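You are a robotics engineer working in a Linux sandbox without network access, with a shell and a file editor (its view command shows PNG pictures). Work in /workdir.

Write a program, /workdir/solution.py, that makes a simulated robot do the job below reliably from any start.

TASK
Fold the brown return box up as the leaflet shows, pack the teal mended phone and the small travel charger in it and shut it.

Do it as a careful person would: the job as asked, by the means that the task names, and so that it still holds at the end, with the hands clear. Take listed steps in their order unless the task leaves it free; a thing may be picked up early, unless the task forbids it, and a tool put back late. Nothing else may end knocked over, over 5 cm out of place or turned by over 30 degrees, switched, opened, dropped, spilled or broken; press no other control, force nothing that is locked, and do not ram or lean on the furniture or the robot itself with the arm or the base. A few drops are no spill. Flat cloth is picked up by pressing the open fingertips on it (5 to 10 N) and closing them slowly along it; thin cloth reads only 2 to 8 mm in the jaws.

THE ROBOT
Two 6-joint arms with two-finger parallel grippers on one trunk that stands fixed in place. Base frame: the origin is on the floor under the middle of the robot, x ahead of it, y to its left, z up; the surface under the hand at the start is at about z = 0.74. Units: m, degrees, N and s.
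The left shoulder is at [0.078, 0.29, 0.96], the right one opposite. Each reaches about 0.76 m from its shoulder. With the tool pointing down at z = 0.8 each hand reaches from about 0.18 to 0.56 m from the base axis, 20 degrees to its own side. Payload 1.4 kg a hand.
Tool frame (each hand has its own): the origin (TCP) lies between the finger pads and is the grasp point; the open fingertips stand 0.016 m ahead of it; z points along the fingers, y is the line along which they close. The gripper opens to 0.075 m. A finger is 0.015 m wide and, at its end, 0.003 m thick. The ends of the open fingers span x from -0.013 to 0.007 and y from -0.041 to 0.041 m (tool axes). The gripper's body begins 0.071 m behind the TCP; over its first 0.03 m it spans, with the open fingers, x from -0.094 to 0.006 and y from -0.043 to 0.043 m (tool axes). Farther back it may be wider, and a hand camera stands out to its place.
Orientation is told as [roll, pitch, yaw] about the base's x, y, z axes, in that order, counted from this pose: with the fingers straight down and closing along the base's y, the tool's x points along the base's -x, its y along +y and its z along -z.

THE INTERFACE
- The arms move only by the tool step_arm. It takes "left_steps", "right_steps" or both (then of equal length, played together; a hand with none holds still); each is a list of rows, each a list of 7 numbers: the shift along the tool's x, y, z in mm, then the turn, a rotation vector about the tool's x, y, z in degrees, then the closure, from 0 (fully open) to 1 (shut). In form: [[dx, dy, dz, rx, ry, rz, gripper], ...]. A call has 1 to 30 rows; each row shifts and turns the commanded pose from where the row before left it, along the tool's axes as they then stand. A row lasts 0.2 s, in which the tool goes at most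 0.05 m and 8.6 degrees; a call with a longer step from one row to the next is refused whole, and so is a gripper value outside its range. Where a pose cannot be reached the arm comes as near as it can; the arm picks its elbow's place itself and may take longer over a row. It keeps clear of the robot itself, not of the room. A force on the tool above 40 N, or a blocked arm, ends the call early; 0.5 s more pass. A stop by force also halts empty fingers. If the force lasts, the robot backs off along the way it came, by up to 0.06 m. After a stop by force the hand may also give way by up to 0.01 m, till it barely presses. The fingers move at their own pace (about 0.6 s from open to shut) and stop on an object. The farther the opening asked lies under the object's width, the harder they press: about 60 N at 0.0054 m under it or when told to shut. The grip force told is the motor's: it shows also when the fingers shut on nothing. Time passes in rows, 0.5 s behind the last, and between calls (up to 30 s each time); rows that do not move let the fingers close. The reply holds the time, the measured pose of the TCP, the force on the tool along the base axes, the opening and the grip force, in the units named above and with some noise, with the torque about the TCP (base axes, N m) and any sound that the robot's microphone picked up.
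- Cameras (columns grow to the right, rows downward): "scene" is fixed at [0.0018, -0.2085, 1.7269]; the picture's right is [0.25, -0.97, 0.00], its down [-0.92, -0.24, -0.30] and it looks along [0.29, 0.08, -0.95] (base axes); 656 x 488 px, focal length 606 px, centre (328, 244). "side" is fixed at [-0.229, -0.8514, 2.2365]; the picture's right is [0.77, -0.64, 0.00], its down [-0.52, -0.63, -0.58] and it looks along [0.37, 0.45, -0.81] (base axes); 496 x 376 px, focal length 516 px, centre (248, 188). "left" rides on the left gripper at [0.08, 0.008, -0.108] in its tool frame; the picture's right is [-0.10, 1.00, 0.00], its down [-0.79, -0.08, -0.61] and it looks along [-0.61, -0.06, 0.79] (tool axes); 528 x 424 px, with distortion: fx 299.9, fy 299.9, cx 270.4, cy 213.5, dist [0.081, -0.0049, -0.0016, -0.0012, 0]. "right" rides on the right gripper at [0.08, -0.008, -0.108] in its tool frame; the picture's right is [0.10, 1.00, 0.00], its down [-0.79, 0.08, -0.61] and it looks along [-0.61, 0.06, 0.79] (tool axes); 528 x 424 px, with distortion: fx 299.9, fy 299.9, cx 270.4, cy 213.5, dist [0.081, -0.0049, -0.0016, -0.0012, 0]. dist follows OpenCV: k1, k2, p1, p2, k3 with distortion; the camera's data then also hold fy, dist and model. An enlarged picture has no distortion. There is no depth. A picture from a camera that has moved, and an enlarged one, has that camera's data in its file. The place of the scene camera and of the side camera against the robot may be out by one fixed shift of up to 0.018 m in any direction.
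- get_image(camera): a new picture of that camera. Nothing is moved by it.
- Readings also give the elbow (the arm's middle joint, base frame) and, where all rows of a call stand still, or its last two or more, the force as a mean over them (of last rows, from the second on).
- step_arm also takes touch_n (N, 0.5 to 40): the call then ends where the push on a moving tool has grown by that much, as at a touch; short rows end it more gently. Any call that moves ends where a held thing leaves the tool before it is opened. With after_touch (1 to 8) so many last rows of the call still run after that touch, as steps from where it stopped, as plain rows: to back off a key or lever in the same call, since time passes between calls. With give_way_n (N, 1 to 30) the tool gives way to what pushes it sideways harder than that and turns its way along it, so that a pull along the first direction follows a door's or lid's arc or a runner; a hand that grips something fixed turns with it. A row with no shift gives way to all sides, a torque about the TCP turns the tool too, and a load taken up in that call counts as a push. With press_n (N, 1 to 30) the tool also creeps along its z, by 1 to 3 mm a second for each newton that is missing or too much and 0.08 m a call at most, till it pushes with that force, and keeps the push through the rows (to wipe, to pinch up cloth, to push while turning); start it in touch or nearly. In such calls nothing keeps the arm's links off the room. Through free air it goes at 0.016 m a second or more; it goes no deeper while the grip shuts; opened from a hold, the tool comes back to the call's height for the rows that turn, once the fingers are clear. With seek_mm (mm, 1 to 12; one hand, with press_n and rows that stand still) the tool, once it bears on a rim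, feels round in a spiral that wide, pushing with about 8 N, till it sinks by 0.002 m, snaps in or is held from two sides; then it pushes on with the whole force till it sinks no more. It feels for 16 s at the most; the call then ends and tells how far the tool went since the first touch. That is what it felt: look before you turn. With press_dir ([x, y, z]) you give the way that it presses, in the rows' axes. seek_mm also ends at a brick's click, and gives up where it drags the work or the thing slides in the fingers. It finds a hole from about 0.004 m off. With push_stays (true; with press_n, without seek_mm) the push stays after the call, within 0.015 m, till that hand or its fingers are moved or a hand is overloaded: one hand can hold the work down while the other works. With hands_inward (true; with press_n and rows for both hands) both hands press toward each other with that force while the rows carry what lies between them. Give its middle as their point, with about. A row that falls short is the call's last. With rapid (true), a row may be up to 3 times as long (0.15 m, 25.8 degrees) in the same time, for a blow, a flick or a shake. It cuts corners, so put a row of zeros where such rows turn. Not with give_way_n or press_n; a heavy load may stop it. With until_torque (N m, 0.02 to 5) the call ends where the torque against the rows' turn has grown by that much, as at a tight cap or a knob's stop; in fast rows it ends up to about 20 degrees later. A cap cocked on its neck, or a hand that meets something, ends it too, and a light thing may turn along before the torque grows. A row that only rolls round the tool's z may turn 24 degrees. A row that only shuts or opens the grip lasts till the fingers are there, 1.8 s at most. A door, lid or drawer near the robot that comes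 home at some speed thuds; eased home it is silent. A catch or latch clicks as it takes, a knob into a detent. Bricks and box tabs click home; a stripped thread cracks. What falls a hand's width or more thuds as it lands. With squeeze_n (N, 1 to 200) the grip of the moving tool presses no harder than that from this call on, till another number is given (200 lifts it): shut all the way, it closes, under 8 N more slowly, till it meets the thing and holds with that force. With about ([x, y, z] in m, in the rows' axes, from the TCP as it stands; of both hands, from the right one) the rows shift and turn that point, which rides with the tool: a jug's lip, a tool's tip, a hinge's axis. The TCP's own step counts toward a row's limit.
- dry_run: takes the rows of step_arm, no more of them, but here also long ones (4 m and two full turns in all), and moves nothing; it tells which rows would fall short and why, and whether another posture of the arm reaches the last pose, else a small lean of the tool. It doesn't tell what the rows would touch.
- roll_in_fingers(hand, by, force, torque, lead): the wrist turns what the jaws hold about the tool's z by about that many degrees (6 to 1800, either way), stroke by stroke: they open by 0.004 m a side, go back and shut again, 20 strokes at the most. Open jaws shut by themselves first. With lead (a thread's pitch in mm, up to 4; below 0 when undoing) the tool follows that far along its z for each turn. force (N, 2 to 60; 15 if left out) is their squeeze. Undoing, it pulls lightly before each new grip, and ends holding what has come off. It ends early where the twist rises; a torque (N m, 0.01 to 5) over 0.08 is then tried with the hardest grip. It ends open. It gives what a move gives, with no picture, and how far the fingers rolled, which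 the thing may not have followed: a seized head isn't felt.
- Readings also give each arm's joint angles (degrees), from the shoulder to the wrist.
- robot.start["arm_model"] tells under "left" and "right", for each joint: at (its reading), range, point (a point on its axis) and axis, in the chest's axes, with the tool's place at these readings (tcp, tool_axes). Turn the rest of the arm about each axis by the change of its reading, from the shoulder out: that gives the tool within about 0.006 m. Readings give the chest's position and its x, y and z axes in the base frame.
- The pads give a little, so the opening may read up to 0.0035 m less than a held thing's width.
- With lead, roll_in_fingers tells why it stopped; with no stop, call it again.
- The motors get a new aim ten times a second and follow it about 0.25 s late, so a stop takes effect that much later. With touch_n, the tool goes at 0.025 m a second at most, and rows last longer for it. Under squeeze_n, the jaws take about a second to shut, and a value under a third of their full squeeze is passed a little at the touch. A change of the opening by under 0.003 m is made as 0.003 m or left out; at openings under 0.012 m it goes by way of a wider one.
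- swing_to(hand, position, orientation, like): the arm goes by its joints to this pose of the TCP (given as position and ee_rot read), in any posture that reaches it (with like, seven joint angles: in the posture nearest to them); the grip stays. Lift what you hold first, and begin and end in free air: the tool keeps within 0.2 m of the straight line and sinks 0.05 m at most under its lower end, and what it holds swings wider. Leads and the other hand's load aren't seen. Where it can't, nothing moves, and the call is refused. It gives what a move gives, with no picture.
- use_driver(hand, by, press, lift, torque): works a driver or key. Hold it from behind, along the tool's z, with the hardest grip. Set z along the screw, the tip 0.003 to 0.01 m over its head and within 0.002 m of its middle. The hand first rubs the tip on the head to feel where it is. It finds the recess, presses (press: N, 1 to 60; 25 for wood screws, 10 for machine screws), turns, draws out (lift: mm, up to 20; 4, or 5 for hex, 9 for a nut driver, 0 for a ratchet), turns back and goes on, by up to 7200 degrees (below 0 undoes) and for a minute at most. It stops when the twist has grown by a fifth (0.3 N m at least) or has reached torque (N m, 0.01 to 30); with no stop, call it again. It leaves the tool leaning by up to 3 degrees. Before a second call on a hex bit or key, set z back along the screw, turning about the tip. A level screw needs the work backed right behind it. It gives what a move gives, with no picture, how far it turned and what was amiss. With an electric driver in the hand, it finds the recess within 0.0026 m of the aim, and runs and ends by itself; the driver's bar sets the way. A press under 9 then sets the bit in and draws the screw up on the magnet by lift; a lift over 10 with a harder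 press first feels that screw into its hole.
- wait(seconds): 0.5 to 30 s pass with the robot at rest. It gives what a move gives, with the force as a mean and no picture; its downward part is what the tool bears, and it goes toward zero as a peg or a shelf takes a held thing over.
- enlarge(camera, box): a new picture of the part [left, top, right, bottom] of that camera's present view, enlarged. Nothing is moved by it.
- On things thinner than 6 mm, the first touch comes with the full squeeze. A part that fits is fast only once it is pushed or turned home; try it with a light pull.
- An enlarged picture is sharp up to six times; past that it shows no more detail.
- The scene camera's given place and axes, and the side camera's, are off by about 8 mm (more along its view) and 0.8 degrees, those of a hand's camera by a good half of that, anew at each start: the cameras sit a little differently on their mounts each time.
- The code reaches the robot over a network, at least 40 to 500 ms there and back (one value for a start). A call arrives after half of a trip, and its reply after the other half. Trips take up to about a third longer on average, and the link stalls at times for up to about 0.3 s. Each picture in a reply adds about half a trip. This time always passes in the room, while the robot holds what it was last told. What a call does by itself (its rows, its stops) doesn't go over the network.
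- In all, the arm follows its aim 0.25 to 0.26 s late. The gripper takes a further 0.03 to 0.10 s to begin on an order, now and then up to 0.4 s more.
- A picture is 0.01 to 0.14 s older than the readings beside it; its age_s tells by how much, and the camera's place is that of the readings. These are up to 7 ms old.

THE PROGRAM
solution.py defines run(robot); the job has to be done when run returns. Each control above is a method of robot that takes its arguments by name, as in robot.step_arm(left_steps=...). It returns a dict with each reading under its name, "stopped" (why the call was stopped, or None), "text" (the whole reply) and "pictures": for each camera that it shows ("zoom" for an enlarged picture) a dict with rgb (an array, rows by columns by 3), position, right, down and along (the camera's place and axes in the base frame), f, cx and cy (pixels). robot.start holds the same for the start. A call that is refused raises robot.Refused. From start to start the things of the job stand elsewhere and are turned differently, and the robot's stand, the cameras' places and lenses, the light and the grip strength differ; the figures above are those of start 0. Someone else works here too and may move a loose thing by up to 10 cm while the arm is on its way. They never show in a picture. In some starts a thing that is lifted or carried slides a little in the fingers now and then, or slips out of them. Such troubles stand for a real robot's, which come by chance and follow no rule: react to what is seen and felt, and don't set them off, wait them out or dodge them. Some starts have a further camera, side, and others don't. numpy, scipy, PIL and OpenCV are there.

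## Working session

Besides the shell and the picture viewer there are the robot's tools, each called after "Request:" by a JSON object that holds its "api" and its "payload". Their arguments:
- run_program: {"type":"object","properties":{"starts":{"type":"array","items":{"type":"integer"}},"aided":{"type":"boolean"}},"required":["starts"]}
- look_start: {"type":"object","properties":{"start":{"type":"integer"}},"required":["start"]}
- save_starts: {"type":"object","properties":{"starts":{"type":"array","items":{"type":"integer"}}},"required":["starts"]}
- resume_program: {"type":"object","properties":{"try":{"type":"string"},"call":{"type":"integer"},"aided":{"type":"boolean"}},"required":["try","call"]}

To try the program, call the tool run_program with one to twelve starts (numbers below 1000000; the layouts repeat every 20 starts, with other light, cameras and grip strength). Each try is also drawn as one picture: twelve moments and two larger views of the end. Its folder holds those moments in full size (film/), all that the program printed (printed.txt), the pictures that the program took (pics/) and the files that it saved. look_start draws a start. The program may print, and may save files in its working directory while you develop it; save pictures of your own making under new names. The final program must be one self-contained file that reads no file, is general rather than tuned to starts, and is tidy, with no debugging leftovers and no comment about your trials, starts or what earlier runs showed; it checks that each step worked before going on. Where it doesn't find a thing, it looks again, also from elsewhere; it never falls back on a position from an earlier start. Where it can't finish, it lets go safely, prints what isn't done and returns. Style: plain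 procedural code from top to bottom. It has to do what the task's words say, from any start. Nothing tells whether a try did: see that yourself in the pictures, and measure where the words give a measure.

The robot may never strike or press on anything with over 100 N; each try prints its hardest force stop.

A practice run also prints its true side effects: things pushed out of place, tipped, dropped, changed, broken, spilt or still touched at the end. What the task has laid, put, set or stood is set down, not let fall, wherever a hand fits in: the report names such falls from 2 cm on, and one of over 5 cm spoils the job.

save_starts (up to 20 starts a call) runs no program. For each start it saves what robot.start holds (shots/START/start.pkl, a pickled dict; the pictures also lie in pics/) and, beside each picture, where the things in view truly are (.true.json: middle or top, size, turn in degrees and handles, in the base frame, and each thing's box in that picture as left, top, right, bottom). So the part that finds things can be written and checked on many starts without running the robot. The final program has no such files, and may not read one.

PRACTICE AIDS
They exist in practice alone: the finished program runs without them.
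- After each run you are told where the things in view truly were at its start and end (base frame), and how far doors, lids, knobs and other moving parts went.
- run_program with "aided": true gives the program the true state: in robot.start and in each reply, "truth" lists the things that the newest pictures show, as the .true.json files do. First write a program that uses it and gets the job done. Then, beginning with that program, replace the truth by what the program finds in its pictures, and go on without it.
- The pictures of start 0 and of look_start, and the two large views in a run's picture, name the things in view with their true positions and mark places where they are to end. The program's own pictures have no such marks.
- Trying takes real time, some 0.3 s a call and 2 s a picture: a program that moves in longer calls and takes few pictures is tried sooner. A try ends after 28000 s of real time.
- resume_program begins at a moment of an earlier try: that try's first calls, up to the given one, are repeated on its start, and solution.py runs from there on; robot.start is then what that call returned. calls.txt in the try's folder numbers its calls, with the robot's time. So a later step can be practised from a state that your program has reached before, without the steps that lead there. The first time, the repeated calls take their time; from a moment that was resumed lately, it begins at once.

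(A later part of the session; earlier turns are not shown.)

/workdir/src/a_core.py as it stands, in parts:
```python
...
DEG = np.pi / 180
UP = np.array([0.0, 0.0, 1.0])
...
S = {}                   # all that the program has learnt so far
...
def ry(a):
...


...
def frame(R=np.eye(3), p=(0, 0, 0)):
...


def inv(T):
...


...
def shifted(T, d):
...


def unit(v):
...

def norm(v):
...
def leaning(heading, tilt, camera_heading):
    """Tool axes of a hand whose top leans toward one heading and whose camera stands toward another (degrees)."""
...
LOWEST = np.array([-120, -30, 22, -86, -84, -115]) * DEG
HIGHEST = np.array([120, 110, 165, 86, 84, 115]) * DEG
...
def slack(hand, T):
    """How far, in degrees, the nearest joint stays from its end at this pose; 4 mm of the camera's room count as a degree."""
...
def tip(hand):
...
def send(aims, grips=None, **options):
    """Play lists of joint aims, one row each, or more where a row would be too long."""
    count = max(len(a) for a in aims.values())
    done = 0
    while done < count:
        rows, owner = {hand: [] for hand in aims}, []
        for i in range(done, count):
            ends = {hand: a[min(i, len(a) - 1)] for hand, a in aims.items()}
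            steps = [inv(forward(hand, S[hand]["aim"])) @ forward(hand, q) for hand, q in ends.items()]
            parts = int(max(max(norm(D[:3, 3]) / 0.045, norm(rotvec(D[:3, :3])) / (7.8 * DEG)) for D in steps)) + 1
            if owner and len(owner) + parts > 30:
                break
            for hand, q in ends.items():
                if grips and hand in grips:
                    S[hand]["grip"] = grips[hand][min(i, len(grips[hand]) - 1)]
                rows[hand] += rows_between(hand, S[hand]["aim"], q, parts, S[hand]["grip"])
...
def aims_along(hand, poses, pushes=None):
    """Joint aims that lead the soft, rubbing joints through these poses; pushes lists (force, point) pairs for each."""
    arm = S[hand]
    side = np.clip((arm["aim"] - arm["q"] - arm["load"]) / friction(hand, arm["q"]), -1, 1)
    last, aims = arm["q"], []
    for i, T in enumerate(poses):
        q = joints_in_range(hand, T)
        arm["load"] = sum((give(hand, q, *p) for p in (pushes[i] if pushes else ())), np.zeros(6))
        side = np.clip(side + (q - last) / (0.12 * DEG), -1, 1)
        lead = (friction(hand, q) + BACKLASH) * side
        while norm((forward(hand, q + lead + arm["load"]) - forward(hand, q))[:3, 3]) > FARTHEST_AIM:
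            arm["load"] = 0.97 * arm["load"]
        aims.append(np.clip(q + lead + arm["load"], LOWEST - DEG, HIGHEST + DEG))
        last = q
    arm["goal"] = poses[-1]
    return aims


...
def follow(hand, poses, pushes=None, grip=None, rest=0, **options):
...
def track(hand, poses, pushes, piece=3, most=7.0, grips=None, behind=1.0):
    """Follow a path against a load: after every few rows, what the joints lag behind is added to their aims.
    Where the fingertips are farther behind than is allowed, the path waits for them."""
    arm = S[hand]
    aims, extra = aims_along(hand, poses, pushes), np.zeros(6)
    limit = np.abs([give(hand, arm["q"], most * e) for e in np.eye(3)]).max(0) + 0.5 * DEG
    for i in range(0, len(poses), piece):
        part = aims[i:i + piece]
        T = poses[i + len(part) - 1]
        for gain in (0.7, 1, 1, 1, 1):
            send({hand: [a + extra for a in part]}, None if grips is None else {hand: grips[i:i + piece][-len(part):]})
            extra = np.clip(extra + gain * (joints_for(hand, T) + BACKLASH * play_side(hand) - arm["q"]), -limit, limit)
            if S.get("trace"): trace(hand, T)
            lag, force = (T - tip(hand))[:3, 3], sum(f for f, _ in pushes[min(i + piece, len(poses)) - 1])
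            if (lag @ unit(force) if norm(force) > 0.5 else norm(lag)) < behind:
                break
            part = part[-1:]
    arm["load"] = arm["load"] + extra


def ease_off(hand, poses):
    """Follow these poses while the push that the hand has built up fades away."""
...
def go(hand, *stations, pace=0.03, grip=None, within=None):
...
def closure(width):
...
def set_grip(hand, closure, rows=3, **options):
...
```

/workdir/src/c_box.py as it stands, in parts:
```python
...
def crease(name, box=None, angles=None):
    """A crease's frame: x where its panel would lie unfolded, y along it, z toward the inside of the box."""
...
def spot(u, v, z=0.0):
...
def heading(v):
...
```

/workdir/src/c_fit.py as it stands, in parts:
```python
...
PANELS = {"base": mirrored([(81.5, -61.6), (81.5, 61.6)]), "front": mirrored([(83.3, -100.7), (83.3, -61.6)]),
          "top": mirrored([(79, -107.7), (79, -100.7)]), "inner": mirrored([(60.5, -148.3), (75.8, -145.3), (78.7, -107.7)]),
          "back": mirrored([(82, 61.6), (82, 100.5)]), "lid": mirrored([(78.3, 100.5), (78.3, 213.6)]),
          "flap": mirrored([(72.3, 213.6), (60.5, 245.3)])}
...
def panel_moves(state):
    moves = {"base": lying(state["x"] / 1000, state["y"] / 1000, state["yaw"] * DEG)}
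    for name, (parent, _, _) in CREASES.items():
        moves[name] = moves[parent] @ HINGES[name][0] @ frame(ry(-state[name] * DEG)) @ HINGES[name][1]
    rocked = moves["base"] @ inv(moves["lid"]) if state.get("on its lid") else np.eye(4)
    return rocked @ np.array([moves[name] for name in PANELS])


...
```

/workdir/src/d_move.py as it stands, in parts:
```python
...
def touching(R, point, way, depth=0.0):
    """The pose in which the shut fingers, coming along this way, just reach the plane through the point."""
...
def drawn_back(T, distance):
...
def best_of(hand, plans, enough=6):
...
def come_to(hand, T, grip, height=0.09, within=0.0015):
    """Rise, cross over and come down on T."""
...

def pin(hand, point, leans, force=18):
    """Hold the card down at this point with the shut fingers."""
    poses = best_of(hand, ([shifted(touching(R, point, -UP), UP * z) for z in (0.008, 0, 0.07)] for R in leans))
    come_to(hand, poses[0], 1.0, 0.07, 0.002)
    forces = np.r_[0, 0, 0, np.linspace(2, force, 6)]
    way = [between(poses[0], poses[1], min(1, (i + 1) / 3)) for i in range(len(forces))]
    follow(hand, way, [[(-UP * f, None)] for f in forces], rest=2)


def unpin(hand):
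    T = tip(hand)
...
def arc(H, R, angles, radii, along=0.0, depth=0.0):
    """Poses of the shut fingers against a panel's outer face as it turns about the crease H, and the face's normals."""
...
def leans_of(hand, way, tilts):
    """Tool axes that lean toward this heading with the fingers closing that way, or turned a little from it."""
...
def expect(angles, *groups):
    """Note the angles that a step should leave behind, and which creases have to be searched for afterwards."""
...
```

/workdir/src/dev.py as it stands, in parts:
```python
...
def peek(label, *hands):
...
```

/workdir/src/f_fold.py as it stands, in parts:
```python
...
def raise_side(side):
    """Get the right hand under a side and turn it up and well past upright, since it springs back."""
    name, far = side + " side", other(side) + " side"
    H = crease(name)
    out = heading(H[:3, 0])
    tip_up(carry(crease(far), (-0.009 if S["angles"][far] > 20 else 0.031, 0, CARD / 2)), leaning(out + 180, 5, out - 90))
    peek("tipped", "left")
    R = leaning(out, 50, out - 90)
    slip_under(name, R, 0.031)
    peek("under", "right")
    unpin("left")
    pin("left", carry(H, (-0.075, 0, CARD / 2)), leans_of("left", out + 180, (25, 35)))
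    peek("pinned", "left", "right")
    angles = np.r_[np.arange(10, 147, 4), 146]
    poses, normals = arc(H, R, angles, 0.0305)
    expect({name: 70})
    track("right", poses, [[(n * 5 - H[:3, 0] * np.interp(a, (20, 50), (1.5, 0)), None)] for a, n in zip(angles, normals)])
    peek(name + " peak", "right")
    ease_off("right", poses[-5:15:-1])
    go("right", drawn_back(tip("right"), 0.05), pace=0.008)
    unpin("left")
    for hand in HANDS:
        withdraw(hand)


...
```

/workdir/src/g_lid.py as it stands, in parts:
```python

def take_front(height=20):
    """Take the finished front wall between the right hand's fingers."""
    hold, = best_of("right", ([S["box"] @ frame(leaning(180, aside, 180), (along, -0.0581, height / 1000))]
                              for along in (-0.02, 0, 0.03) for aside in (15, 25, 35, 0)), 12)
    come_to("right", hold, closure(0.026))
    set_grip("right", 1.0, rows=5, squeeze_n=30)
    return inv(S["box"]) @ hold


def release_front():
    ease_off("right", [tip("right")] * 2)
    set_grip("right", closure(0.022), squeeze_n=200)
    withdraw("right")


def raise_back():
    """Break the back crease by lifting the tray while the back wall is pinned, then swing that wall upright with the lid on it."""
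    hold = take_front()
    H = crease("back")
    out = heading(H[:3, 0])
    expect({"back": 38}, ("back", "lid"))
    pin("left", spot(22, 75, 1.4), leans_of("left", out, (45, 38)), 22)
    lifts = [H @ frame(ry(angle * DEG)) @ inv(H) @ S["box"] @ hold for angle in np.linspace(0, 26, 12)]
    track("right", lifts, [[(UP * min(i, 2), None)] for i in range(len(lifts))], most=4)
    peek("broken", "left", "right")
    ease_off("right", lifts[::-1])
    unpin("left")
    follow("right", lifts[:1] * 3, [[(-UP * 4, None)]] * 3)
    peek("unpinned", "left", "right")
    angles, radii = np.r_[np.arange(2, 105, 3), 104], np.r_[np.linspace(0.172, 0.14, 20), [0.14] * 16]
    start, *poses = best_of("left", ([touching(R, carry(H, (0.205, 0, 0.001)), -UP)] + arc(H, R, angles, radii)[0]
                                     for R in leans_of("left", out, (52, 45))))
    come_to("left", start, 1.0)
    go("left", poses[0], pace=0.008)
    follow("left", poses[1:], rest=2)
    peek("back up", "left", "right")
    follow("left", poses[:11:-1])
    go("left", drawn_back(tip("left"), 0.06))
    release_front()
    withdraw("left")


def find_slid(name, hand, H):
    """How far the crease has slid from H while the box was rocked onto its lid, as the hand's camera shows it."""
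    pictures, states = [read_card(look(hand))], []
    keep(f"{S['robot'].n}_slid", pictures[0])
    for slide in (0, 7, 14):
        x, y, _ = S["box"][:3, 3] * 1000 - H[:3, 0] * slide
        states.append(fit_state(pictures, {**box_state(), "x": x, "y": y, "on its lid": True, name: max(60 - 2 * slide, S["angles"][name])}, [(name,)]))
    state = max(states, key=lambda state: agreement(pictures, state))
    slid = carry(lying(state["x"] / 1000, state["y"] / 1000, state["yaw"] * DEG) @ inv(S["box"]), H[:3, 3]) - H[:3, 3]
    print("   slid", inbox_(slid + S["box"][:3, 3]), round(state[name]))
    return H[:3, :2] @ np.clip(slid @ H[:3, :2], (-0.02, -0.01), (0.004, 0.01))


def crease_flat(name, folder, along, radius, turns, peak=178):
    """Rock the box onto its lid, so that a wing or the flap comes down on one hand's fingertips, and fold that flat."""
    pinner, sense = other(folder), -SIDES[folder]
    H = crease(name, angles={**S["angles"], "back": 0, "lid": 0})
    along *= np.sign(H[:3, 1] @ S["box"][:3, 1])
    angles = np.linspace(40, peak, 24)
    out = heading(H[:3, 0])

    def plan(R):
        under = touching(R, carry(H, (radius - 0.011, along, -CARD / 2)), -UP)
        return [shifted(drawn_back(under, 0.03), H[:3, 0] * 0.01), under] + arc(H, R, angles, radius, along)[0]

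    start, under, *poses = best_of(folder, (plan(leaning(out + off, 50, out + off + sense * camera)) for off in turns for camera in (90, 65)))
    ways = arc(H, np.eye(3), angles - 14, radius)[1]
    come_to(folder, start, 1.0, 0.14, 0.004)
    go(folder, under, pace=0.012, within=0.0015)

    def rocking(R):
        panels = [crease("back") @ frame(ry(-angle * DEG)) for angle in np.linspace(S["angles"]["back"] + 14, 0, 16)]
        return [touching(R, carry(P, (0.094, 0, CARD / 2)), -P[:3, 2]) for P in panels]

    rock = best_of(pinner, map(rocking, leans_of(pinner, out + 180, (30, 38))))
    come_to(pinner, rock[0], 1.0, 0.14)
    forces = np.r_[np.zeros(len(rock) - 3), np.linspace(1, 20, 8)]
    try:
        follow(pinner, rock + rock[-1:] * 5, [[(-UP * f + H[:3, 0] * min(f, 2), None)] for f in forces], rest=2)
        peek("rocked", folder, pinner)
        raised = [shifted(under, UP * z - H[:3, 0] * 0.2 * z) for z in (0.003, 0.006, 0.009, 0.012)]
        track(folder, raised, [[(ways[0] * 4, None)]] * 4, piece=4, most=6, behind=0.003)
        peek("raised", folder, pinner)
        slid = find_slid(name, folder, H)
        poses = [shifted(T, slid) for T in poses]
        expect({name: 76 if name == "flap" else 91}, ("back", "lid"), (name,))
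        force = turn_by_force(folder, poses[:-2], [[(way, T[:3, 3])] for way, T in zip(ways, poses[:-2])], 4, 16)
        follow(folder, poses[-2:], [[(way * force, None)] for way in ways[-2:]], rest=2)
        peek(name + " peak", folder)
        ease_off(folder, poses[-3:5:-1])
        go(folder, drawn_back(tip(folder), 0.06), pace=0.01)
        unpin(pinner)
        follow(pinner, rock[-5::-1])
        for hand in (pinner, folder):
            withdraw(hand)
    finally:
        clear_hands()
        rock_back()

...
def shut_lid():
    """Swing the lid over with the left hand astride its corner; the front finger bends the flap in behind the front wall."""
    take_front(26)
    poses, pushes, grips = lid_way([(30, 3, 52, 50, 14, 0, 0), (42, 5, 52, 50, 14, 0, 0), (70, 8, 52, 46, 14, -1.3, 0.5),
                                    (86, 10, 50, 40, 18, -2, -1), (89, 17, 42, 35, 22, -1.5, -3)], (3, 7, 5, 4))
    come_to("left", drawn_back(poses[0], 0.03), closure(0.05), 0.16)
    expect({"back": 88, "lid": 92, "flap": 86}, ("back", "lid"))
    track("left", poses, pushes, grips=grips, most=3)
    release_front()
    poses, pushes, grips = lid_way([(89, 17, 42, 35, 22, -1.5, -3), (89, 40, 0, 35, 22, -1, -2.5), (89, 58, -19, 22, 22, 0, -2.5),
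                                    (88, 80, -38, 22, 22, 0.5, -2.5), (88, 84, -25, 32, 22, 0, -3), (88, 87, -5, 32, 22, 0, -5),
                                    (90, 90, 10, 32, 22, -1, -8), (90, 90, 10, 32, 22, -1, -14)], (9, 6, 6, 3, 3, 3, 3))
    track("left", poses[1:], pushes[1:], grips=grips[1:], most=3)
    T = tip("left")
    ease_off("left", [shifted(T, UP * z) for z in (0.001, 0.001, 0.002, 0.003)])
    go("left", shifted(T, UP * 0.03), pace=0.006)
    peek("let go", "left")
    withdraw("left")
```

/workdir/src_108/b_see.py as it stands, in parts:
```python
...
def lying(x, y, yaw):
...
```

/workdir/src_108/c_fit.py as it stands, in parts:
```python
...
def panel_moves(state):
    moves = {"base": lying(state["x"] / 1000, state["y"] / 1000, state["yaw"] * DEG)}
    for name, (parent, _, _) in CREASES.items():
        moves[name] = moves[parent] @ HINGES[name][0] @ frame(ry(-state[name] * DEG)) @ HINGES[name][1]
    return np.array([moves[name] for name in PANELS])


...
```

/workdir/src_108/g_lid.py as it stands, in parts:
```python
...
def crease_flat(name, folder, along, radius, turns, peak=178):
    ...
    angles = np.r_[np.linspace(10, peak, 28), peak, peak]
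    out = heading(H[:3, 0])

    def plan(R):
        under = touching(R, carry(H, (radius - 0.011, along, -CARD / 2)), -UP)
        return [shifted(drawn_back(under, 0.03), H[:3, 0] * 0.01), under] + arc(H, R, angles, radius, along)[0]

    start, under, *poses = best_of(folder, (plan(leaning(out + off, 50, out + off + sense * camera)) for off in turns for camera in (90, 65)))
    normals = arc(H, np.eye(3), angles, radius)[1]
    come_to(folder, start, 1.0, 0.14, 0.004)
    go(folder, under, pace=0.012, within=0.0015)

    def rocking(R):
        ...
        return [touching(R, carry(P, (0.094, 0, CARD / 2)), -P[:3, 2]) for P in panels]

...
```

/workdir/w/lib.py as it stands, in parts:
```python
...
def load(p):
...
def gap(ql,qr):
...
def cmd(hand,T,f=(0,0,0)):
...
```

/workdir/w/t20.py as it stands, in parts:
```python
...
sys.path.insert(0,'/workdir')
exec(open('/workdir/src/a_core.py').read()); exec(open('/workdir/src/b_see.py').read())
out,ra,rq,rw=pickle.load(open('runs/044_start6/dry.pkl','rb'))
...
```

Request:
{"api": "resume_program", "payload": {"try": "115_start5", "call": 134, "aided": true}}

```text
start 5: the program ran to its end; ended at 274 s after 60 calls; force stops 0; side effects: none; picture: runs/118_start5/film.png
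truly, at the start (base frame, m): brown return box middle [0.481, 0.249, 0.747], turned 134.0 degrees; teal mended phone middle [0.525, -0.035, 0.754], turned 40.0 degrees; brown return box inside top [0.479, 0.248, 0.749], turned 134.0 degrees; small travel charger middle [0.305, -0.094, 0.757], turned -83.0 degrees; brown return box right side middle [0.41, 0.321, 0.747], turned to 0.0 degrees (shut 90.0, open 0.0); brown return box right back ear middle [0.352, 0.265, 0.747], turned to 0.0 degrees (shut 90.0, open 0.0); brown return box right front ear middle [0.469, 0.379, 0.747], turned to -0.0 degrees (shut 90.0, open 0.0); brown return box right lid wing middle [0.303, 0.202, 0.747], turned to 0.0 degrees (shut 90.0, open 0.0)
truly, at the end (base frame, m): brown return box middle [0.393, 0.31, 0.747], turned -88.0 degrees; teal mended phone middle [0.525, -0.035, 0.754], turned 40.0 degrees; brown return box inside top [0.394, 0.31, 0.749], turned -88.0 degrees; small travel charger middle [0.305, -0.094, 0.757], turned -83.0 degrees; brown return box left front ear middle [0.308, 0.397, 0.766], turned to -0.7 degrees (shut 90.0, open 0.0); brown return box left side middle [0.39, 0.399, 0.766], turned to 69.1 degrees (shut 90.0, open 0.0); brown return box inner wall middle [0.266, 0.307, 0.748], turned to 0.2 degrees (shut 90.0, open 0.0); brown return box wall top middle [0.288, 0.308, 0.748], turned to 0.4 degrees (shut 90.0, open 0.0); brown return box front wall middle [0.311, 0.308, 0.748], turned to 0.1 degrees (shut 90.0, open 0.0); brown return box left back ear middle [0.471, 0.401, 0.765], turned to -0.7 degrees (shut 90.0, open 0.0); brown return box right front ear middle [0.313, 0.214, 0.762], turned to 1.0 degrees (shut 90.0, open 0.0); brown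 return box right side middle [0.395, 0.215, 0.762], turned to 47.2 degrees (shut 90.0, open 0.0); brown return box back wall middle [0.474, 0.313, 0.747], turned to 0.0 degrees (shut 90.0, open 0.0); brown return box left lid wing middle [0.55, 0.406, 0.748], turned to 1.3 degrees (shut 90.0, open 0.0); brown return box right back ear middle [0.476, 0.218, 0.762], turned to 0.2 degrees (shut 90.0, open 0.0); brown return box lid middle [0.55, 0.315, 0.748], turned to 0.0 degrees (shut 90.0, open 0.0)
truly, parts that move: brown return box right side turns from 90 (shut) to 0 (open) degrees: 0 at the start, -0.6 to 89.8 on the way, 47.2 at the end; brown return box right back ear turns from 90 (shut) to 0 (open) degrees: 0 at the start, 0 to 0.3 on the way, 0.2 at the end; brown return box right front ear turns from 90 (shut) to 0 (open) degrees: -0 at the start, -0 to 1.2 on the way, 1 at the end; brown return box right lid wing turns from 90 (shut) to 0 (open) degrees: 0 at the start, 0 to 0 on the way, 0 at the end; brown return box back wall turns from 90 (shut) to 0 (open) degrees: -0 at the start, -0.2 to 2.3 on the way, 0 at the end; brown return box lid turns from 90 (shut) to 0 (open) degrees: 0 at the start, -0.3 to 0.4 on the way, 0 at the end; brown return box front wall turns from 90 (shut) to 0 (open) degrees: -0 at the start, -0.2 to 1.4 on the way, 0.1 at the end; brown return box wall top turns from 90 (shut) to 0 (open) degrees: 0 at the start, 0 to 0.4 on the way, 0.4 at the end
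under r[114  -2  -3] w0 Fz6 box-1-1+0t8 | Lside 69 
pinned l[ 4  1 -4] w0 Fz21 r[115  -2  -3] w0 Fz4 box-2-1+0t0 | Lside 69, Rside 10 
w0 [111.6  -0.1   8.7] [ 0.3 -0.1  2. ] F [ 2.9  2.2 -4. ] box-3-1+0t0 Rside 22, Lside 69
w0 [108.8   0.2  14.2] [-0.6  0.2  1.5] F [ 5.6 -1.4 -3.7] box-3-1+0t0 Rside 32, Lside 69
w0 [103.9   0.1  21. ] [-2.3  0.1  2.9] F [ 0.7  0.5 -5. ] box-4-1+0t0 Rside 44, Lside 69
w0 [100.7  -0.2  23.5] [-1.1 -0.2  0.6] F [ 3.3 -0.7 -3.7] box-4-1+0t0 Rside 50, Lside 69
w0 [96.5 -0.4 25.9] [ 0.  -0.4 -0.8] F [ 7.3 -4.1 -0.1] box-4-1+0t0 Rside 57, Lside 69
w0 [91.2  0.  27. ] [ 0.9  0.  -2.3] F [ 6.5 -3.8  0.3] box-4+0+0t0 Rside 66, Lside 69
w0 [85.   0.  28.7] [ 1.3  0.  -1.8] F [ 5.9 -2.4  1.7] box-5+0+0t0 Rside 76, Lside 69
w0 [77.1 -2.4 24.5] [ 0.2 -2.4 -5.7] F [ 7.  -4.2  1.2] box-5+0+0t0 Rside 90, Lside 69
w0 [76.6 -2.8 18.1] [  6.3  -2.8 -10.3] F [ 7.3 -3.8  2. ] box-6+0+0t0 Rside 88, Lside 69
w0 [75.8 -1.5  9.5] [ 11.6  -1.5 -15.7] F [ 8.3 -3.5  2.9] box-8+0+0t0 Rside 83, Lside 69
w0 [75.5 -0.8  2.4] [ 16.   -0.8 -18.7] F [ 9.5 -3.7  1.5] box-8+0+0t0 Rside 62, Lside 69
w0 [73.6 -1.6 -0.5] [ 16.7  -1.6 -18.7] F [14.  -3.9  5.1] box-9+0+0t0 Rside 58, Lside 69
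right side peak r[74 -2 -1] w0 Fz5 box-9+0+0t0 | Lside 69, Rside 58 
194 second 383,316,-88 Rside 47(47)
NOT DONE: could not second
```

```bash
cd /workdir; cat > w/t43.py <<'E'
exec(open('w/lib.py').read())
load('runs/115_start5/ck_134.pkl')
H=crease('right side'); out=heading(H[:3,0])
for off in (0,-12,-24):
    R=leaning(out+off,50,out+off-90)
    poses,normals=arc(H,R,[10,60,90,120,146],0.0305)
    print(off,[round(slack('right',T)) for T in poses],[round(cmd('right',T,n*7)[2]/DEG) for T,n in zip(poses,normals)])
load('runs/115_start20/ck_452.pkl')
H=crease('back')
for along in (-0.02,0,0.03):
    for aside in (15,25,35,0):
        hold=S["box"] @ frame(leaning(180, aside, 180), (along, -0.0581, 0.02))
        print(along,aside,round(slack('right',hold)),round(slack('right',H@frame(ry(26*DEG))@inv(H)@hold)),end=' | ')
E
python3 w/t43.py
```

```text
0 [30, 30, 30, 30, 26] [66, 63, 58, 53, 48]
-12 [26, 26, 25, 25, 25] [80, 77, 74, 70, 67]
-24 [22, 22, 22, 21, 21] [89, 87, 84, 80, 78]
-0.02 15 3 4 | -0.02 25 0 0 | -0.02 35 -3 -3 | -0.02 0 11 -6 | 0 15 8 8 | 0 25 5 5 | 0 35 2 2 | 0 0 16 -11 | 0.03 15 16 5 | 0.03 25 12 13 | 0.03 35 9 10 | 0.03 0 23 -21 | 
```

```bash
cd /workdir; cat > w/t43.py <<'E'
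exec(open('w/lib.py').read())
load('runs/115_start20/ck_452.pkl')
for x,y in ((0.345,0.0),(0.345,0.14),(0.37,0.0),(0.37,0.14)):
  S['box']=lying(x,y,0); H=crease('back'); out=heading(H[:3,0])
  print(x,y)
  for along,aside in ((0,15),(0,25),(0.03,15),(0.03,25)):
    hold=S["box"] @ frame(leaning(180, aside, 180), (along, -0.0581, 0.02))
    top=H@frame(ry(24*DEG))@inv(H)@hold
    s=f"{along} {aside}: {slack('right',hold):.0f} {slack('right',top):.0f}"
    for u in (-22,22):
        for tilt in (45,52):
            T=touching(leaning(out,tilt,out+90),spot(u,75,1.4),-UP)
            s+=f" | u{u} t{tilt} s{slack('left',T):.0f} {gap(cmd('left',T,(0,0,-22)),cmd('right',top,(0,0,3)))[0]} {gap(cmd('left',T),cmd('right',top))[0]}"
    print(s)
E
python3 w/t43.py
```

```text
0.345 0.0
0 15: 11 11 | u-22 t45 s13 67 11 | u-22 t52 s13 78 27 | u22 t45 s24 62 24 | u22 t52 s24 83 37
0 25: 8 8 | u-22 t45 s13 62 14 | u-22 t52 s13 76 29 | u22 t45 s24 59 37 | u22 t52 s24 70 48
0.03 15: 19 17 | u-22 t45 s13 76 18 | u-22 t52 s13 86 33 | u22 t45 s24 72 13 | u22 t52 s24 84 28
0.03 25: 15 15 | u-22 t45 s13 69 12 | u-22 t52 s13 80 27 | u22 t45 s24 67 19 | u22 t52 s24 83 33
0.345 0.14
0 15: 11 -14 | u-22 t45 s13 74 51 | u-22 t52 s13 87 66 | u22 t45 s24 69 60 | u22 t52 s24 82 72
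0 25: 8 -10 | u-22 t45 s13 51 37 | u-22 t52 s13 63 52 | u22 t45 s24 49 56 | u22 t52 s24 64 66
0.03 15: 19 -13 | u-22 t45 s13 88 58 | u-22 t52 s13 105 74 | u22 t45 s24 84 60 | u22 t52 s24 96 73
0.03 25: 15 -8 | u-22 t45 s13 68 41 | u-22 t52 s13 78 57 | u22 t45 s24 59 53 | u22 t52 s24 73 67
0.37 0.0
0 15: 18 17 | u-22 t45 s19 71 11 | u-22 t52 s20 82 27 | u22 t45 s30 68 24 | u22 t52 s31 88 38
0 25: 14 14 | u-22 t45 s19 68 14 | u-22 t52 s20 80 29 | u22 t45 s30 63 37 | u22 t52 s31 76 48
0.03 15: 25 14 | u-22 t45 s19 80 18 | u-22 t52 s20 90 33 | u22 t45 s30 77 13 | u22 t52 s31 89 28
0.03 25: 21 21 | u-22 t45 s19 74 12 | u-22 t52 s20 85 28 | u22 t45 s30 73 20 | u22 t52 s31 89 34
0.37 0.14
0 15: 18 -13 | u-22 t45 s19 85 58 | u-22 t52 s20 96 71 | u22 t45 s30 78 66 | u22 t52 s31 92 79
0 25: 14 -8 | u-22 t45 s19 60 46 | u-22 t52 s20 72 60 | u22 t45 s30 57 63 | u22 t52 s31 72 74
0.03 15: 25 -12 | u-22 t45 s19 98 66 | u-22 t52 s20 114 80 | u22 t45 s30 93 66 | u22 t52 s31 106 80
0.03 25: 21 -8 | u-22 t45 s19 77 49 | u-22 t52 s20 88 65 | u22 t45 s30 69 63 | u22 t52 s31 83 77
```

```bash
cd /workdir; python3 - <<'E'
p='src/g_lid.py'; s=open(p).read()
s=s.replace(s[s.index("def find_slid"):s.index("def crease_flat")],"")
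old=s[s.index('''        raised = [shifted(under'''):s.index('''        go(folder, drawn_back(tip(folder), 0.06), pace=0.01)''')]
s=s.replace(old,'''        slid = H[:3, 0] * ((tip(pinner) - rock[-1])[:3, 3] @ H[:3, 0] - (0 if name == "flap" else 0.003))
        poses = [shifted(T, slid) for T in poses]
        expect({name: 0.55 * peak}, ("back", "lid"), (name,))
        track(folder, poses, [[(n * 4, None)] for n in normals], piece=2, behind=0.004)
        peek(name + " peak", folder)
        ease_off(folder, poses[-3:5:-1])
''')
s=s.replace("ways = arc(H, np.eye(3), angles - 14, radius)[1]","normals = arc(H, np.eye(3), angles, radius)[1]")
old=s[s.index("def take_front"):s.index("def release_front")]
s=s.replace(old,'''def tray_lifted(angle):
    """The move that turns the tray up about the back crease."""
    return crease("back") @ frame(ry(angle * DEG)) @ inv(crease("back"))


def take_front(height, lift=0):
    """Take the finished front wall between the right hand's fingers, in a way that lets them lift it by this angle."""
    holds = (S["box"] @ frame(leaning(180, aside, 180), (along, -0.0581, height)) for along in (0, 0.03, -0.03) for aside in (15, 25, 35, 0))
    hold, _ = best_of("right", ([hold, tray_lifted(lift) @ hold] for hold in holds), 10)
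    come_to("right", hold, closure(0.026))
    set_grip("right", 1.0, rows=5, squeeze_n=30)
    return hold


''')
s=s.replace("    hold = take_front()\n","    hold = take_front(0.02, 12)\n").replace("take_front(26)","take_front(0.026)")
s=s.replace('''leans_of("left", out, (45, 38)), 22)
    lifts = [H @ frame(ry(angle * DEG)) @ inv(H) @ S["box"] @ hold for angle in np.linspace(0, 26, 12)]''','''leans_of("left", out, (50, 45)), 22)
    lifts = [tray_lifted(angle) @ hold for angle in np.linspace(0, 25, 12)]''')
open(p,'w').write(s)

p='src/c_fit.py'; s=open(p).read()
s=s.replace("""    rocked = moves["base"] @ inv(moves["lid"]) if state.get("on its lid") else np.eye(4)
    return rocked @ np.array([moves[name] for name in PANELS])
""","""    return np.array([moves[name] for name in PANELS])
""")
open(p,'w').write(s)

p='src/a_core.py'; s=open(p).read()
s=s.replace("ends = {hand: a[min(i, len(a) - 1)] for hand, a in aims.items()}","ends = {hand: np.clip(a[min(i, len(a) - 1)], LOWEST - DEG, HIGHEST + DEG) for hand, a in aims.items()}")
s=s.replace("""        aims.append(np.clip(q + lead + arm["load"], LOWEST - DEG, HIGHEST + DEG))""","""        aims.append(q + lead + arm["load"])""")
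s=s.replace("""            lag, force = (T - tip(hand))[:3, 3], sum(f for f, _ in pushes[min(i + piece, len(poses)) - 1])
            if (lag @ unit(force) if norm(force) > 0.5 else norm(lag)) < behind:
""","""            if norm((T - tip(hand))[:3, 3]) < behind:
""")
open(p,'w').write(s)

p='src/d_move.py'; s=open(p).read()
s=s.replace('''def pin(hand, point, leans, force=18):
    """Hold the card down at this point with the shut fingers."""''','''def pin(hand, point, leans, force=18, brace=(0, 0, 0)):
    """Hold the card down at this point with the shut fingers, braced against a sideways push that is to come."""''')
s=s.replace("""    follow(hand, way, [[(-UP * f, None)] for f in forces], rest=2)


def unpin""","""    follow(hand, way, [[(np.multiply(brace, f / force) - UP * f, None)] for f in forces], rest=2)


def unpin""")
open(p,'w').write(s)

p='src/f_fold.py'; s=open(p).read()
s=s.replace("""leans_of("left", out + 180, (25, 35)))""","""leans_of("left", out + 180, (25, 35)), 22, H[:3, 0] * 3)""")
s=s.replace("""    angles = np.r_[np.arange(10, 147, 4), 146]
    poses, normals = arc(H, R, angles, 0.0305)""","""    angles = np.arange(10, 143, 4)
    poses, normals = arc(shifted(H, -H[:3, 0] * 0.002), R, angles, 0.0305)""")
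s=s.replace("""for a, n in zip(angles, normals)])
    peek(name + " peak", "right")
    ease_off("right", poses[-5:15:-1])""","""for a, n in zip(angles, normals)],
          piece=2, behind=0.004)
    peek(name + " peak", "right")
    ease_off("right", poses[-3:15:-1])""")
open(p,'w').write(s)
E
./mk.sh
```

```text
(no output)
```

Request:
{"api": "resume_program", "payload": {"try": "115_start5", "call": 134, "aided": true}}

```text
start 5: the program ran to its end; ended at 303 s after 130 calls; force stops 0; side effects: none; picture: runs/119_start5/film.png
truly, at the start (base frame, m): brown return box middle [0.481, 0.249, 0.747], turned 134.0 degrees; teal mended phone middle [0.525, -0.035, 0.754], turned 40.0 degrees; brown return box inside top [0.479, 0.248, 0.749], turned 134.0 degrees; small travel charger middle [0.305, -0.094, 0.757], turned -83.0 degrees; brown return box right side middle [0.41, 0.321, 0.747], turned to 0.0 degrees (shut 90.0, open 0.0); brown return box right back ear middle [0.352, 0.265, 0.747], turned to 0.0 degrees (shut 90.0, open 0.0); brown return box right front ear middle [0.469, 0.379, 0.747], turned to -0.0 degrees (shut 90.0, open 0.0); brown return box right lid wing middle [0.303, 0.202, 0.747], turned to 0.0 degrees (shut 90.0, open 0.0)
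truly, at the end (base frame, m): brown return box middle [0.395, 0.306, 0.747], turned -89.0 degrees; teal mended phone middle [0.525, -0.035, 0.754], turned 40.0 degrees; brown return box inside top [0.397, 0.306, 0.749], turned -89.0 degrees; small travel charger middle [0.305, -0.094, 0.757], turned -83.0 degrees; brown return box left front ear middle [0.311, 0.393, 0.766], turned to -0.7 degrees (shut 90.0, open 0.0); brown return box left side middle [0.393, 0.395, 0.766], turned to 69.0 degrees (shut 90.0, open 0.0); brown return box inner wall middle [0.268, 0.304, 0.748], turned to 0.2 degrees (shut 90.0, open 0.0); brown return box wall top middle [0.291, 0.304, 0.748], turned to 0.4 degrees (shut 90.0, open 0.0); brown return box front wall middle [0.314, 0.305, 0.747], turned to 0.0 degrees (shut 90.0, open 0.0); brown return box left back ear middle [0.474, 0.396, 0.765], turned to -0.7 degrees (shut 90.0, open 0.0); brown return box right front ear middle [0.314, 0.208, 0.759], turned to 0.9 degrees (shut 90.0, open 0.0); brown return box back wall middle [0.476, 0.308, 0.747], turned to 0.0 degrees (shut 90.0, open 0.0); brown return box right side middle [0.397, 0.209, 0.759], turned to 36.9 degrees (shut 90.0, open 0.0); brown return box left lid wing middle [0.553, 0.401, 0.748], turned to 1.3 degrees (shut 90.0, open 0.0); brown return box right back ear middle [0.477, 0.211, 0.759], turned to 0.2 degrees (shut 90.0, open 0.0); brown return box lid middle [0.552, 0.309, 0.748], turned to 0.0 degrees (shut 90.0, open 0.0)
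truly, parts that move: brown return box right side turns from 90 (shut) to 0 (open) degrees: 0 at the start, 0 to 67.3 on the way, 36.9 at the end; brown return box right back ear turns from 90 (shut) to 0 (open) degrees: 0 at the start, 0 to 0.2 on the way, 0.2 at the end; brown return box right front ear turns from 90 (shut) to 0 (open) degrees: -0 at the start, -0 to 1.1 on the way, 0.9 at the end; brown return box right lid wing turns from 90 (shut) to 0 (open) degrees: 0 at the start, 0 to 0 on the way, 0 at the end; brown return box left front ear turns from 90 (shut) to 0 (open) degrees: -0.7 at the start, -0.7 to -0.7 on the way, -0.7 at the end; brown return box left side turns from 90 (shut) to 0 (open) degrees: 69.5 at the start, 69 to 69.5 on the way, 69 at the end; brown return box inner wall turns from 90 (shut) to 0 (open) degrees: 0.2 at the start, 0.2 to 0.2 on the way, 0.2 at the end; brown return box wall top turns from 90 (shut) to 0 (open) degrees: 0.4 at the start, 0.4 to 0.4 on the way, 0.4 at the end
Rside 52, Lside 69
w0 [95.3 -1.2 20.5] [ 2.9 -1.2 -7.2] F [ 3.1  3.3 -2.7] box-3+1+0t0 Rside 54, Lside 69
w0 [94.3 -1.6 20.8] [ 1.9 -1.6 -6.9] F [ 3.   2.  -3.1] box-3+1+0t0 Rside 55, Lside 69
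w0 [92.8 -2.  22.1] [ 0.3 -2.  -5.6] F [ 4.5 -0.6 -4.4] box-3+1+0t0 Rside 59, Lside 69
w0 [92.5 -1.9 23. ] [ 0.  -1.9 -4.7] F [ 2.5  0.4 -3.1] box-3+1+0t0 Rside 60, Lside 69
w0 [90.1 -2.1 26.6] [ 1.8 -2.1 -2.7] F [ 4.2 -0.5 -2.7] box-3+2+0t0 Rside 67, Lside 69
w0 [67.1 -2.  56.8] [-16.9  -2.   26.6] F [-0.9  1.6  0.2] box-3+2+0t0 Rside 37, Lside 69
w0 [65.  -8.3 55.9] [-18.9  -8.3  25.6] F [-2.7  2.  -1. ] box-4+2+0t0 Rside 37, Lside 69
w0 [84.9  2.3 36.2] [1.  2.3 5.9] F [-1.7  3.  -0.2] box-4+2+0t0 Rside 37, Lside 69
w0 [86.4  3.4 33.4] [2.5 3.4 3.2] F [ 2.9 -1.7  0.1] box-4+2+0t0 Rside 37, Lside 69
w0 [84.5  5.4 37.4] [0.6 5.4 7.1] F [ 1.5 -2.   0.7] box-4+2+0t0 Rside 37, Lside 69
w0 [82.8 -2.8 21.4] [ 3.4 -2.8 -9.2] F [ 2.1 -2.6  1. ] box-4+2+0t0 Rside 37, Lside 69
w0 [79.4  0.6 27.6] [ 0.   0.6 -2.9] F [ 3.  -2.1  0.3] box-4+2+0t0 Rside 37, Lside 69
w0 [77.5 -1.8 27.8] [ 2.6 -1.8 -2.4] F [ 3.4 -3.   1.5] box-5+2+0t0 Rside 37, Lside 69
w0 [73.6 -1.8 24.1] [ 3.2 -1.8 -5. ] F [ 2.6 -2.4  0.7] box-5+2+0t0 Rside 37, Lside 69
w0 [72.5 -0.5 25.1] [ 2.  -0.5 -4. ] F [ 2.7 -3.4  0.9] box-5+2-1t0 Rside 37, Lside 69
w0 [71.7 -1.2 25. ] [ 1.2 -1.2 -4.2] F [ 3.  -3.2 -0.5] box-5+3-1t0 Rside 37, Lside 69
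w0 [71.1 -1.1 25.7] [ 0.6 -1.1 -3.5] F [ 0.4 -0.3  0.4] box-5+3-1t0 Rside 37, Lside 69
w0 [69.4 -1.5 25.3] [ 3.2 -1.5 -2.2] F [ 1.5 -0.2  1. ] box-5+3-1t0 Rside 37, Lside 69
w0 [65.2  2.6 30.4] [-1.   2.6  2.9] F [ 3.  -3.4  1.5] box-5+3-1t0 Rside 37, Lside 69
w0 [64.4  1.8 30.2] [-1.8  1.8  2.7] F [ 2.6 -1.6  1.2] box-5+3-1t0 Rside 37, Lside 69
w0 [68.4 -2.7 14.1] [  6.1  -2.7 -11.1] F [ 3.6 -2.8  1.3] box-5+3-1t0 Rside 37, Lside 69
w0 [64.8 -1.6 19. ] [ 2.5 -1.6 -6.2] F [ 3.1 -3.2  0.7] box-5+3-1t0 Rside 37, Lside 69
w0 [61.4  2.  27.1] [-0.9  2.   1.9] F [ 1.3 -1.2  0.1] box-5+3-1t0 Rside 37, Lside 69
w0 [62.1  0.4 18.5] [ 3.2  0.4 -4. ] F [ 3.  -3.9  0. ] box-5+3-1t0 Rside 37, Lside 69
w0 [61.1 -0.6 19. ] [ 2.2 -0.6 -3.5] F [ 2.8 -2.5  1.4] box-5+3-1t0 Rside 37, Lside 69
w0 [57.3 -0.1 24. ] [-1.6 -0.1  1.5] F [ 0.1 -0.3  0.5] box-5+3-1t0 Rside 37, Lside 69
w0 [57.7 -1.1 22.8] [ 1.5 -1.1  3.1] F [ 0.4 -0.   0.8] box-5+3-1t0 Rside 37, Lside 69
right side peak r[58 -1 23] w0 Fz1 box-5+3-1t0 | Lside 69, Rside 37 
264 second 385,312,-88 Rside 38(37)
NOT DONE: could not second
```

Request:
{"api": "resume_program", "payload": {"try": "115_start20", "call": 452, "aided": true}}

```text
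start 20: the program ran to its end; ended at 1111 s after 317 calls; force stops 0; side effects: none; picture: runs/120_start20/film.png
truly, at the start (base frame, m): brown return box middle [0.461, 0.104, 0.747], turned 41.0 degrees; teal mended phone middle [0.468, -0.189, 0.754], turned 89.0 degrees; brown return box inside top [0.46, 0.105, 0.749], turned 41.0 degrees; small travel charger middle [0.251, -0.179, 0.757], turned -36.0 degrees; brown return box lid flap middle [0.311, 0.277, 0.747], turned to -0.0 degrees (shut 90.0, open 0.0); brown return box right lid wing middle [0.425, 0.284, 0.747], turned to 0.0 degrees (shut 90.0, open 0.0); brown return box lid middle [0.358, 0.223, 0.747], turned to -0.0 degrees (shut 90.0, open 0.0); brown return box left lid wing middle [0.287, 0.165, 0.747], turned to 0.0 degrees (shut 90.0, open 0.0); brown return box right back ear middle [0.484, 0.23, 0.747], turned to 0.0 degrees (shut 90.0, open 0.0); brown return box back wall middle [0.408, 0.165, 0.747], turned to -0.0 degrees (shut 90.0, open 0.0); leaflet middle [0.617, -0.302, 0.879], turned -93.0 degrees; brown return box left back ear middle [0.332, 0.099, 0.747], turned to 0.0 degrees (shut 90.0, open 0.0); black work board middle [0.466, -0.148, 0.743], turned -93.0 degrees
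truly, at the end (base frame, m): brown return box middle [0.472, 0.077, 0.747], turned 87.0 degrees; teal mended phone middle [0.468, -0.189, 0.754], turned 89.0 degrees; brown return box inside top [0.47, 0.077, 0.749], turned 87.0 degrees; small travel charger middle [0.251, -0.179, 0.757], turned -36.0 degrees; brown return box right lid wing middle [0.347, 0.159, 0.819], turned to 94.9 degrees (shut 90.0, open 0.0); brown return box lid flap middle [0.301, 0.086, 0.856], turned to 82.1 degrees (shut 90.0, open 0.0); brown return box right back ear middle [0.418, 0.14, 0.768], turned to 92.0 degrees (shut 90.0, open 0.0); brown return box lid middle [0.336, 0.084, 0.807], turned to 4.4 degrees (shut 90.0, open 0.0); brown return box right side middle [0.476, 0.159, 0.767], turned to 88.1 degrees (shut 90.0, open 0.0); leaflet middle [0.616, -0.301, 0.879], turned -93.0 degrees
truly, parts that move: brown return box lid flap turns from 90 (shut) to 0 (open) degrees: -0 at the start, -0 to 150.4 on the way, 82.1 at the end; brown return box right lid wing turns from 90 (shut) to 0 (open) degrees: 0 at the start, 0 to 172 on the way, 94.9 at the end; brown return box lid turns from 90 (shut) to 0 (open) degrees: -0 at the start, -0.3 to 18.5 on the way, 4.4 at the end; brown return box left lid wing turns from 90 (shut) to 0 (open) degrees: 0 at the start, 0 to 153.6 on the way, 87.5 at the end; brown return box right back ear turns from 90 (shut) to 0 (open) degrees: 0 at the start, 0 to 92.4 on the way, 92 at the end; brown return box back wall turns from 90 (shut) to 0 (open) degrees: -0 at the start, -0 to 90.7 on the way, 35.8 at the end; brown return box left back ear turns from 90 (shut) to 0 (open) degrees: 0 at the start, 0 to 91.9 on the way, 91.5 at the end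; brown return box wall top turns from 90 (shut) to 0 (open) degrees: 80.4 at the start, 78.7 to 80.4 on the way, 79 at the end
broken l[20 76 -4] w0 Fz20 r[  0 -40  67] w9 Fz-7 box+0+7+0t23 | bk 23 
unpinned l[19 77 14] w0 Fz-1 r[ -1 -57  20] w9 Fz5 box-0+1+0t0 | bk 4 
back up l[ -1  31 132] w0 Fz1 r[ -1 -59  20] w9 Fz8 box-0-1+0t0 | bk 91, lid 18 
497 back 336,28,-2 bk 42(41)
rocked l[ -3 230  -6] w0 Fz-3 r[ -3 151  -4] w0 Fz24 box-0+18-0t42 | bk 38, lid 5, flap 28 
flap peak l[ -1 195  13] w0 Fz3 box+1+18-0t42 | bk 38, lid 5, flap 150 
567 flap 336,28,-3 flap 56(82!)
585 move t 452,70,88 flap 56(82!)
rocked r[-91 164  -2] w0 Fz0 l[  1 153  -3] w0 Fz23 box+13+6+2t40 | bk 35, Lwing 40, lid 4, flap 82 
left wing peak r[-51 164   8] w0 Fz6 box+14+6+2t40 | bk 35, Lwing 154, lid 4, flap 82 
654 left w 462,84,90 flap 56(82!) Lwing 87
rocked l[ 88 164  -2] w0 Fz2 r[ -3 157  -5] w0 Fz23 box-3+13-3t40 | bk 36, Lwing 88, lid 4, flap 82, Rwing 44 
right wing peak l[ 49 166   3] w0 Fz1 box-2+13-3t40 | bk 36, Lwing 88, lid 4, flap 82, Rwing 48 
718 right  465,81,88 flap 56(82!) Rwing 50(48)
rocked l[ 89 161  -1] w0 Fz0 r[ -4 159  -5] w0 Fz25 box-0+16-0t40 | bk 36, Lwing 88, lid 4, flap 82, Rwing 48 
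right wing peak l[ 51 167   4] w0 Fz6 box+1+16-0t40 | bk 36, Lwing 88, lid 4, flap 82, Rwing 172 
769 right  465,82,88 flap 56(82!) Rwing 96(95)
```

Request:
{"api": "resume_program", "payload": {"try": "115_start8", "call": 533, "aided": true}}

```text
start 8: the program ran to its end; ended at 1125 s after 126 calls; force stops 0; side effects: none; picture: runs/121_start8/film.png
truly, at the start (base frame, m): brown return box middle [0.536, 0.14, 0.747], turned 144.0 degrees; teal mended phone middle [0.603, -0.223, 0.754], turned 87.0 degrees; brown return box inside top [0.535, 0.139, 0.749], turned 144.0 degrees; small travel charger middle [0.392, -0.221, 0.757], turned -114.0 degrees; brown return box right front ear middle [0.502, 0.266, 0.747], turned to -0.0 degrees (shut 90.0, open 0.0); brown return box right side middle [0.454, 0.2, 0.747], turned to 0.0 degrees (shut 90.0, open 0.0); brown return box right back ear middle [0.407, 0.134, 0.747], turned to 0.0 degrees (shut 90.0, open 0.0); brown return box wall top middle [0.597, 0.224, 0.747], turned to -0.0 degrees (shut 90.0, open 0.0); brown return box front wall middle [0.583, 0.206, 0.747], turned to -0.0 degrees (shut 90.0, open 0.0); brown return box inner wall middle [0.61, 0.243, 0.747], turned to -0.0 degrees (shut 90.0, open 0.0); brown return box right lid wing middle [0.368, 0.064, 0.747], turned to 0.0 degrees (shut 90.0, open 0.0)
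truly, at the end (base frame, m): brown return box middle [0.461, 0.1, 0.747], turned 94.0 degrees; teal mended phone middle [0.603, -0.223, 0.754], turned 87.0 degrees; brown return box inside top [0.459, 0.1, 0.749], turned 94.0 degrees; small travel charger middle [0.392, -0.221, 0.757], turned -114.0 degrees; brown return box right lid wing middle [0.319, 0.182, 0.811], turned to 1.4 degrees (shut 90.0, open 0.0); brown return box lid flap middle [0.29, 0.089, 0.862], turned to 64.5 degrees (shut 90.0, open 0.0); brown return box right back ear middle [0.4, 0.156, 0.767], turned to 91.4 degrees (shut 90.0, open 0.0); brown return box lid middle [0.327, 0.091, 0.809], turned to 6.5 degrees (shut 90.0, open 0.0); brown return box right side middle [0.456, 0.182, 0.767], turned to 88.5 degrees (shut 90.0, open 0.0)
truly, parts that move: brown return box right front ear turns from 90 (shut) to 0 (open) degrees: -0 at the start, -0 to -0 on the way, -0 at the end; brown return box right side turns from 90 (shut) to 0 (open) degrees: 0 at the start, 0 to 88.6 on the way, 88.5 at the end; brown return box right back ear turns from 90 (shut) to 0 (open) degrees: 0 at the start, 0 to 91.9 on the way, 91.4 at the end; brown return box wall top turns from 90 (shut) to 0 (open) degrees: -0 at the start, -0 to 79.5 on the way, 79.5 at the end; brown return box front wall turns from 90 (shut) to 0 (open) degrees: -0 at the start, -0 to 89.3 on the way, 89.3 at the end; brown return box inner wall turns from 90 (shut) to 0 (open) degrees: -0 at the start, -0 to 99.3 on the way, 99.3 at the end; brown return box right lid wing turns from 90 (shut) to 0 (open) degrees: 0 at the start, 0 to 1.5 on the way, 1.4 at the end; brown return box lid flap turns from 90 (shut) to 0 (open) degrees: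 65.1 at the start, 64.5 to 65.1 on the way, 64.5 at the end
rocked r[-98 173  -7] w0 Fz-2 l[  4 154  -5] w0 Fz23 box+12+17+2t49 | bk 36, Lwing 22, lid 6, flap 65 
left wing peak r[-50 168   4] w0 Fz2 box+13+19+3t50 | bk 37, Lwing 38, lid 6, flap 65 
598 left w 464,94,92 Lwing 40
rocked r[-88 164   0] w0 Fz-1 l[  4 158  -5] w0 Fz21 box+3+23+1t50 | bk 36, Lwing 48, lid 6, flap 64 
left wing peak r[-49 167   2] w0 Fz2 box+4+24+2t50 | bk 37, Lwing 48, lid 6, flap 64 
659 left w 464,98,94 Lwing 50
NOT DONE: could not left wing
```

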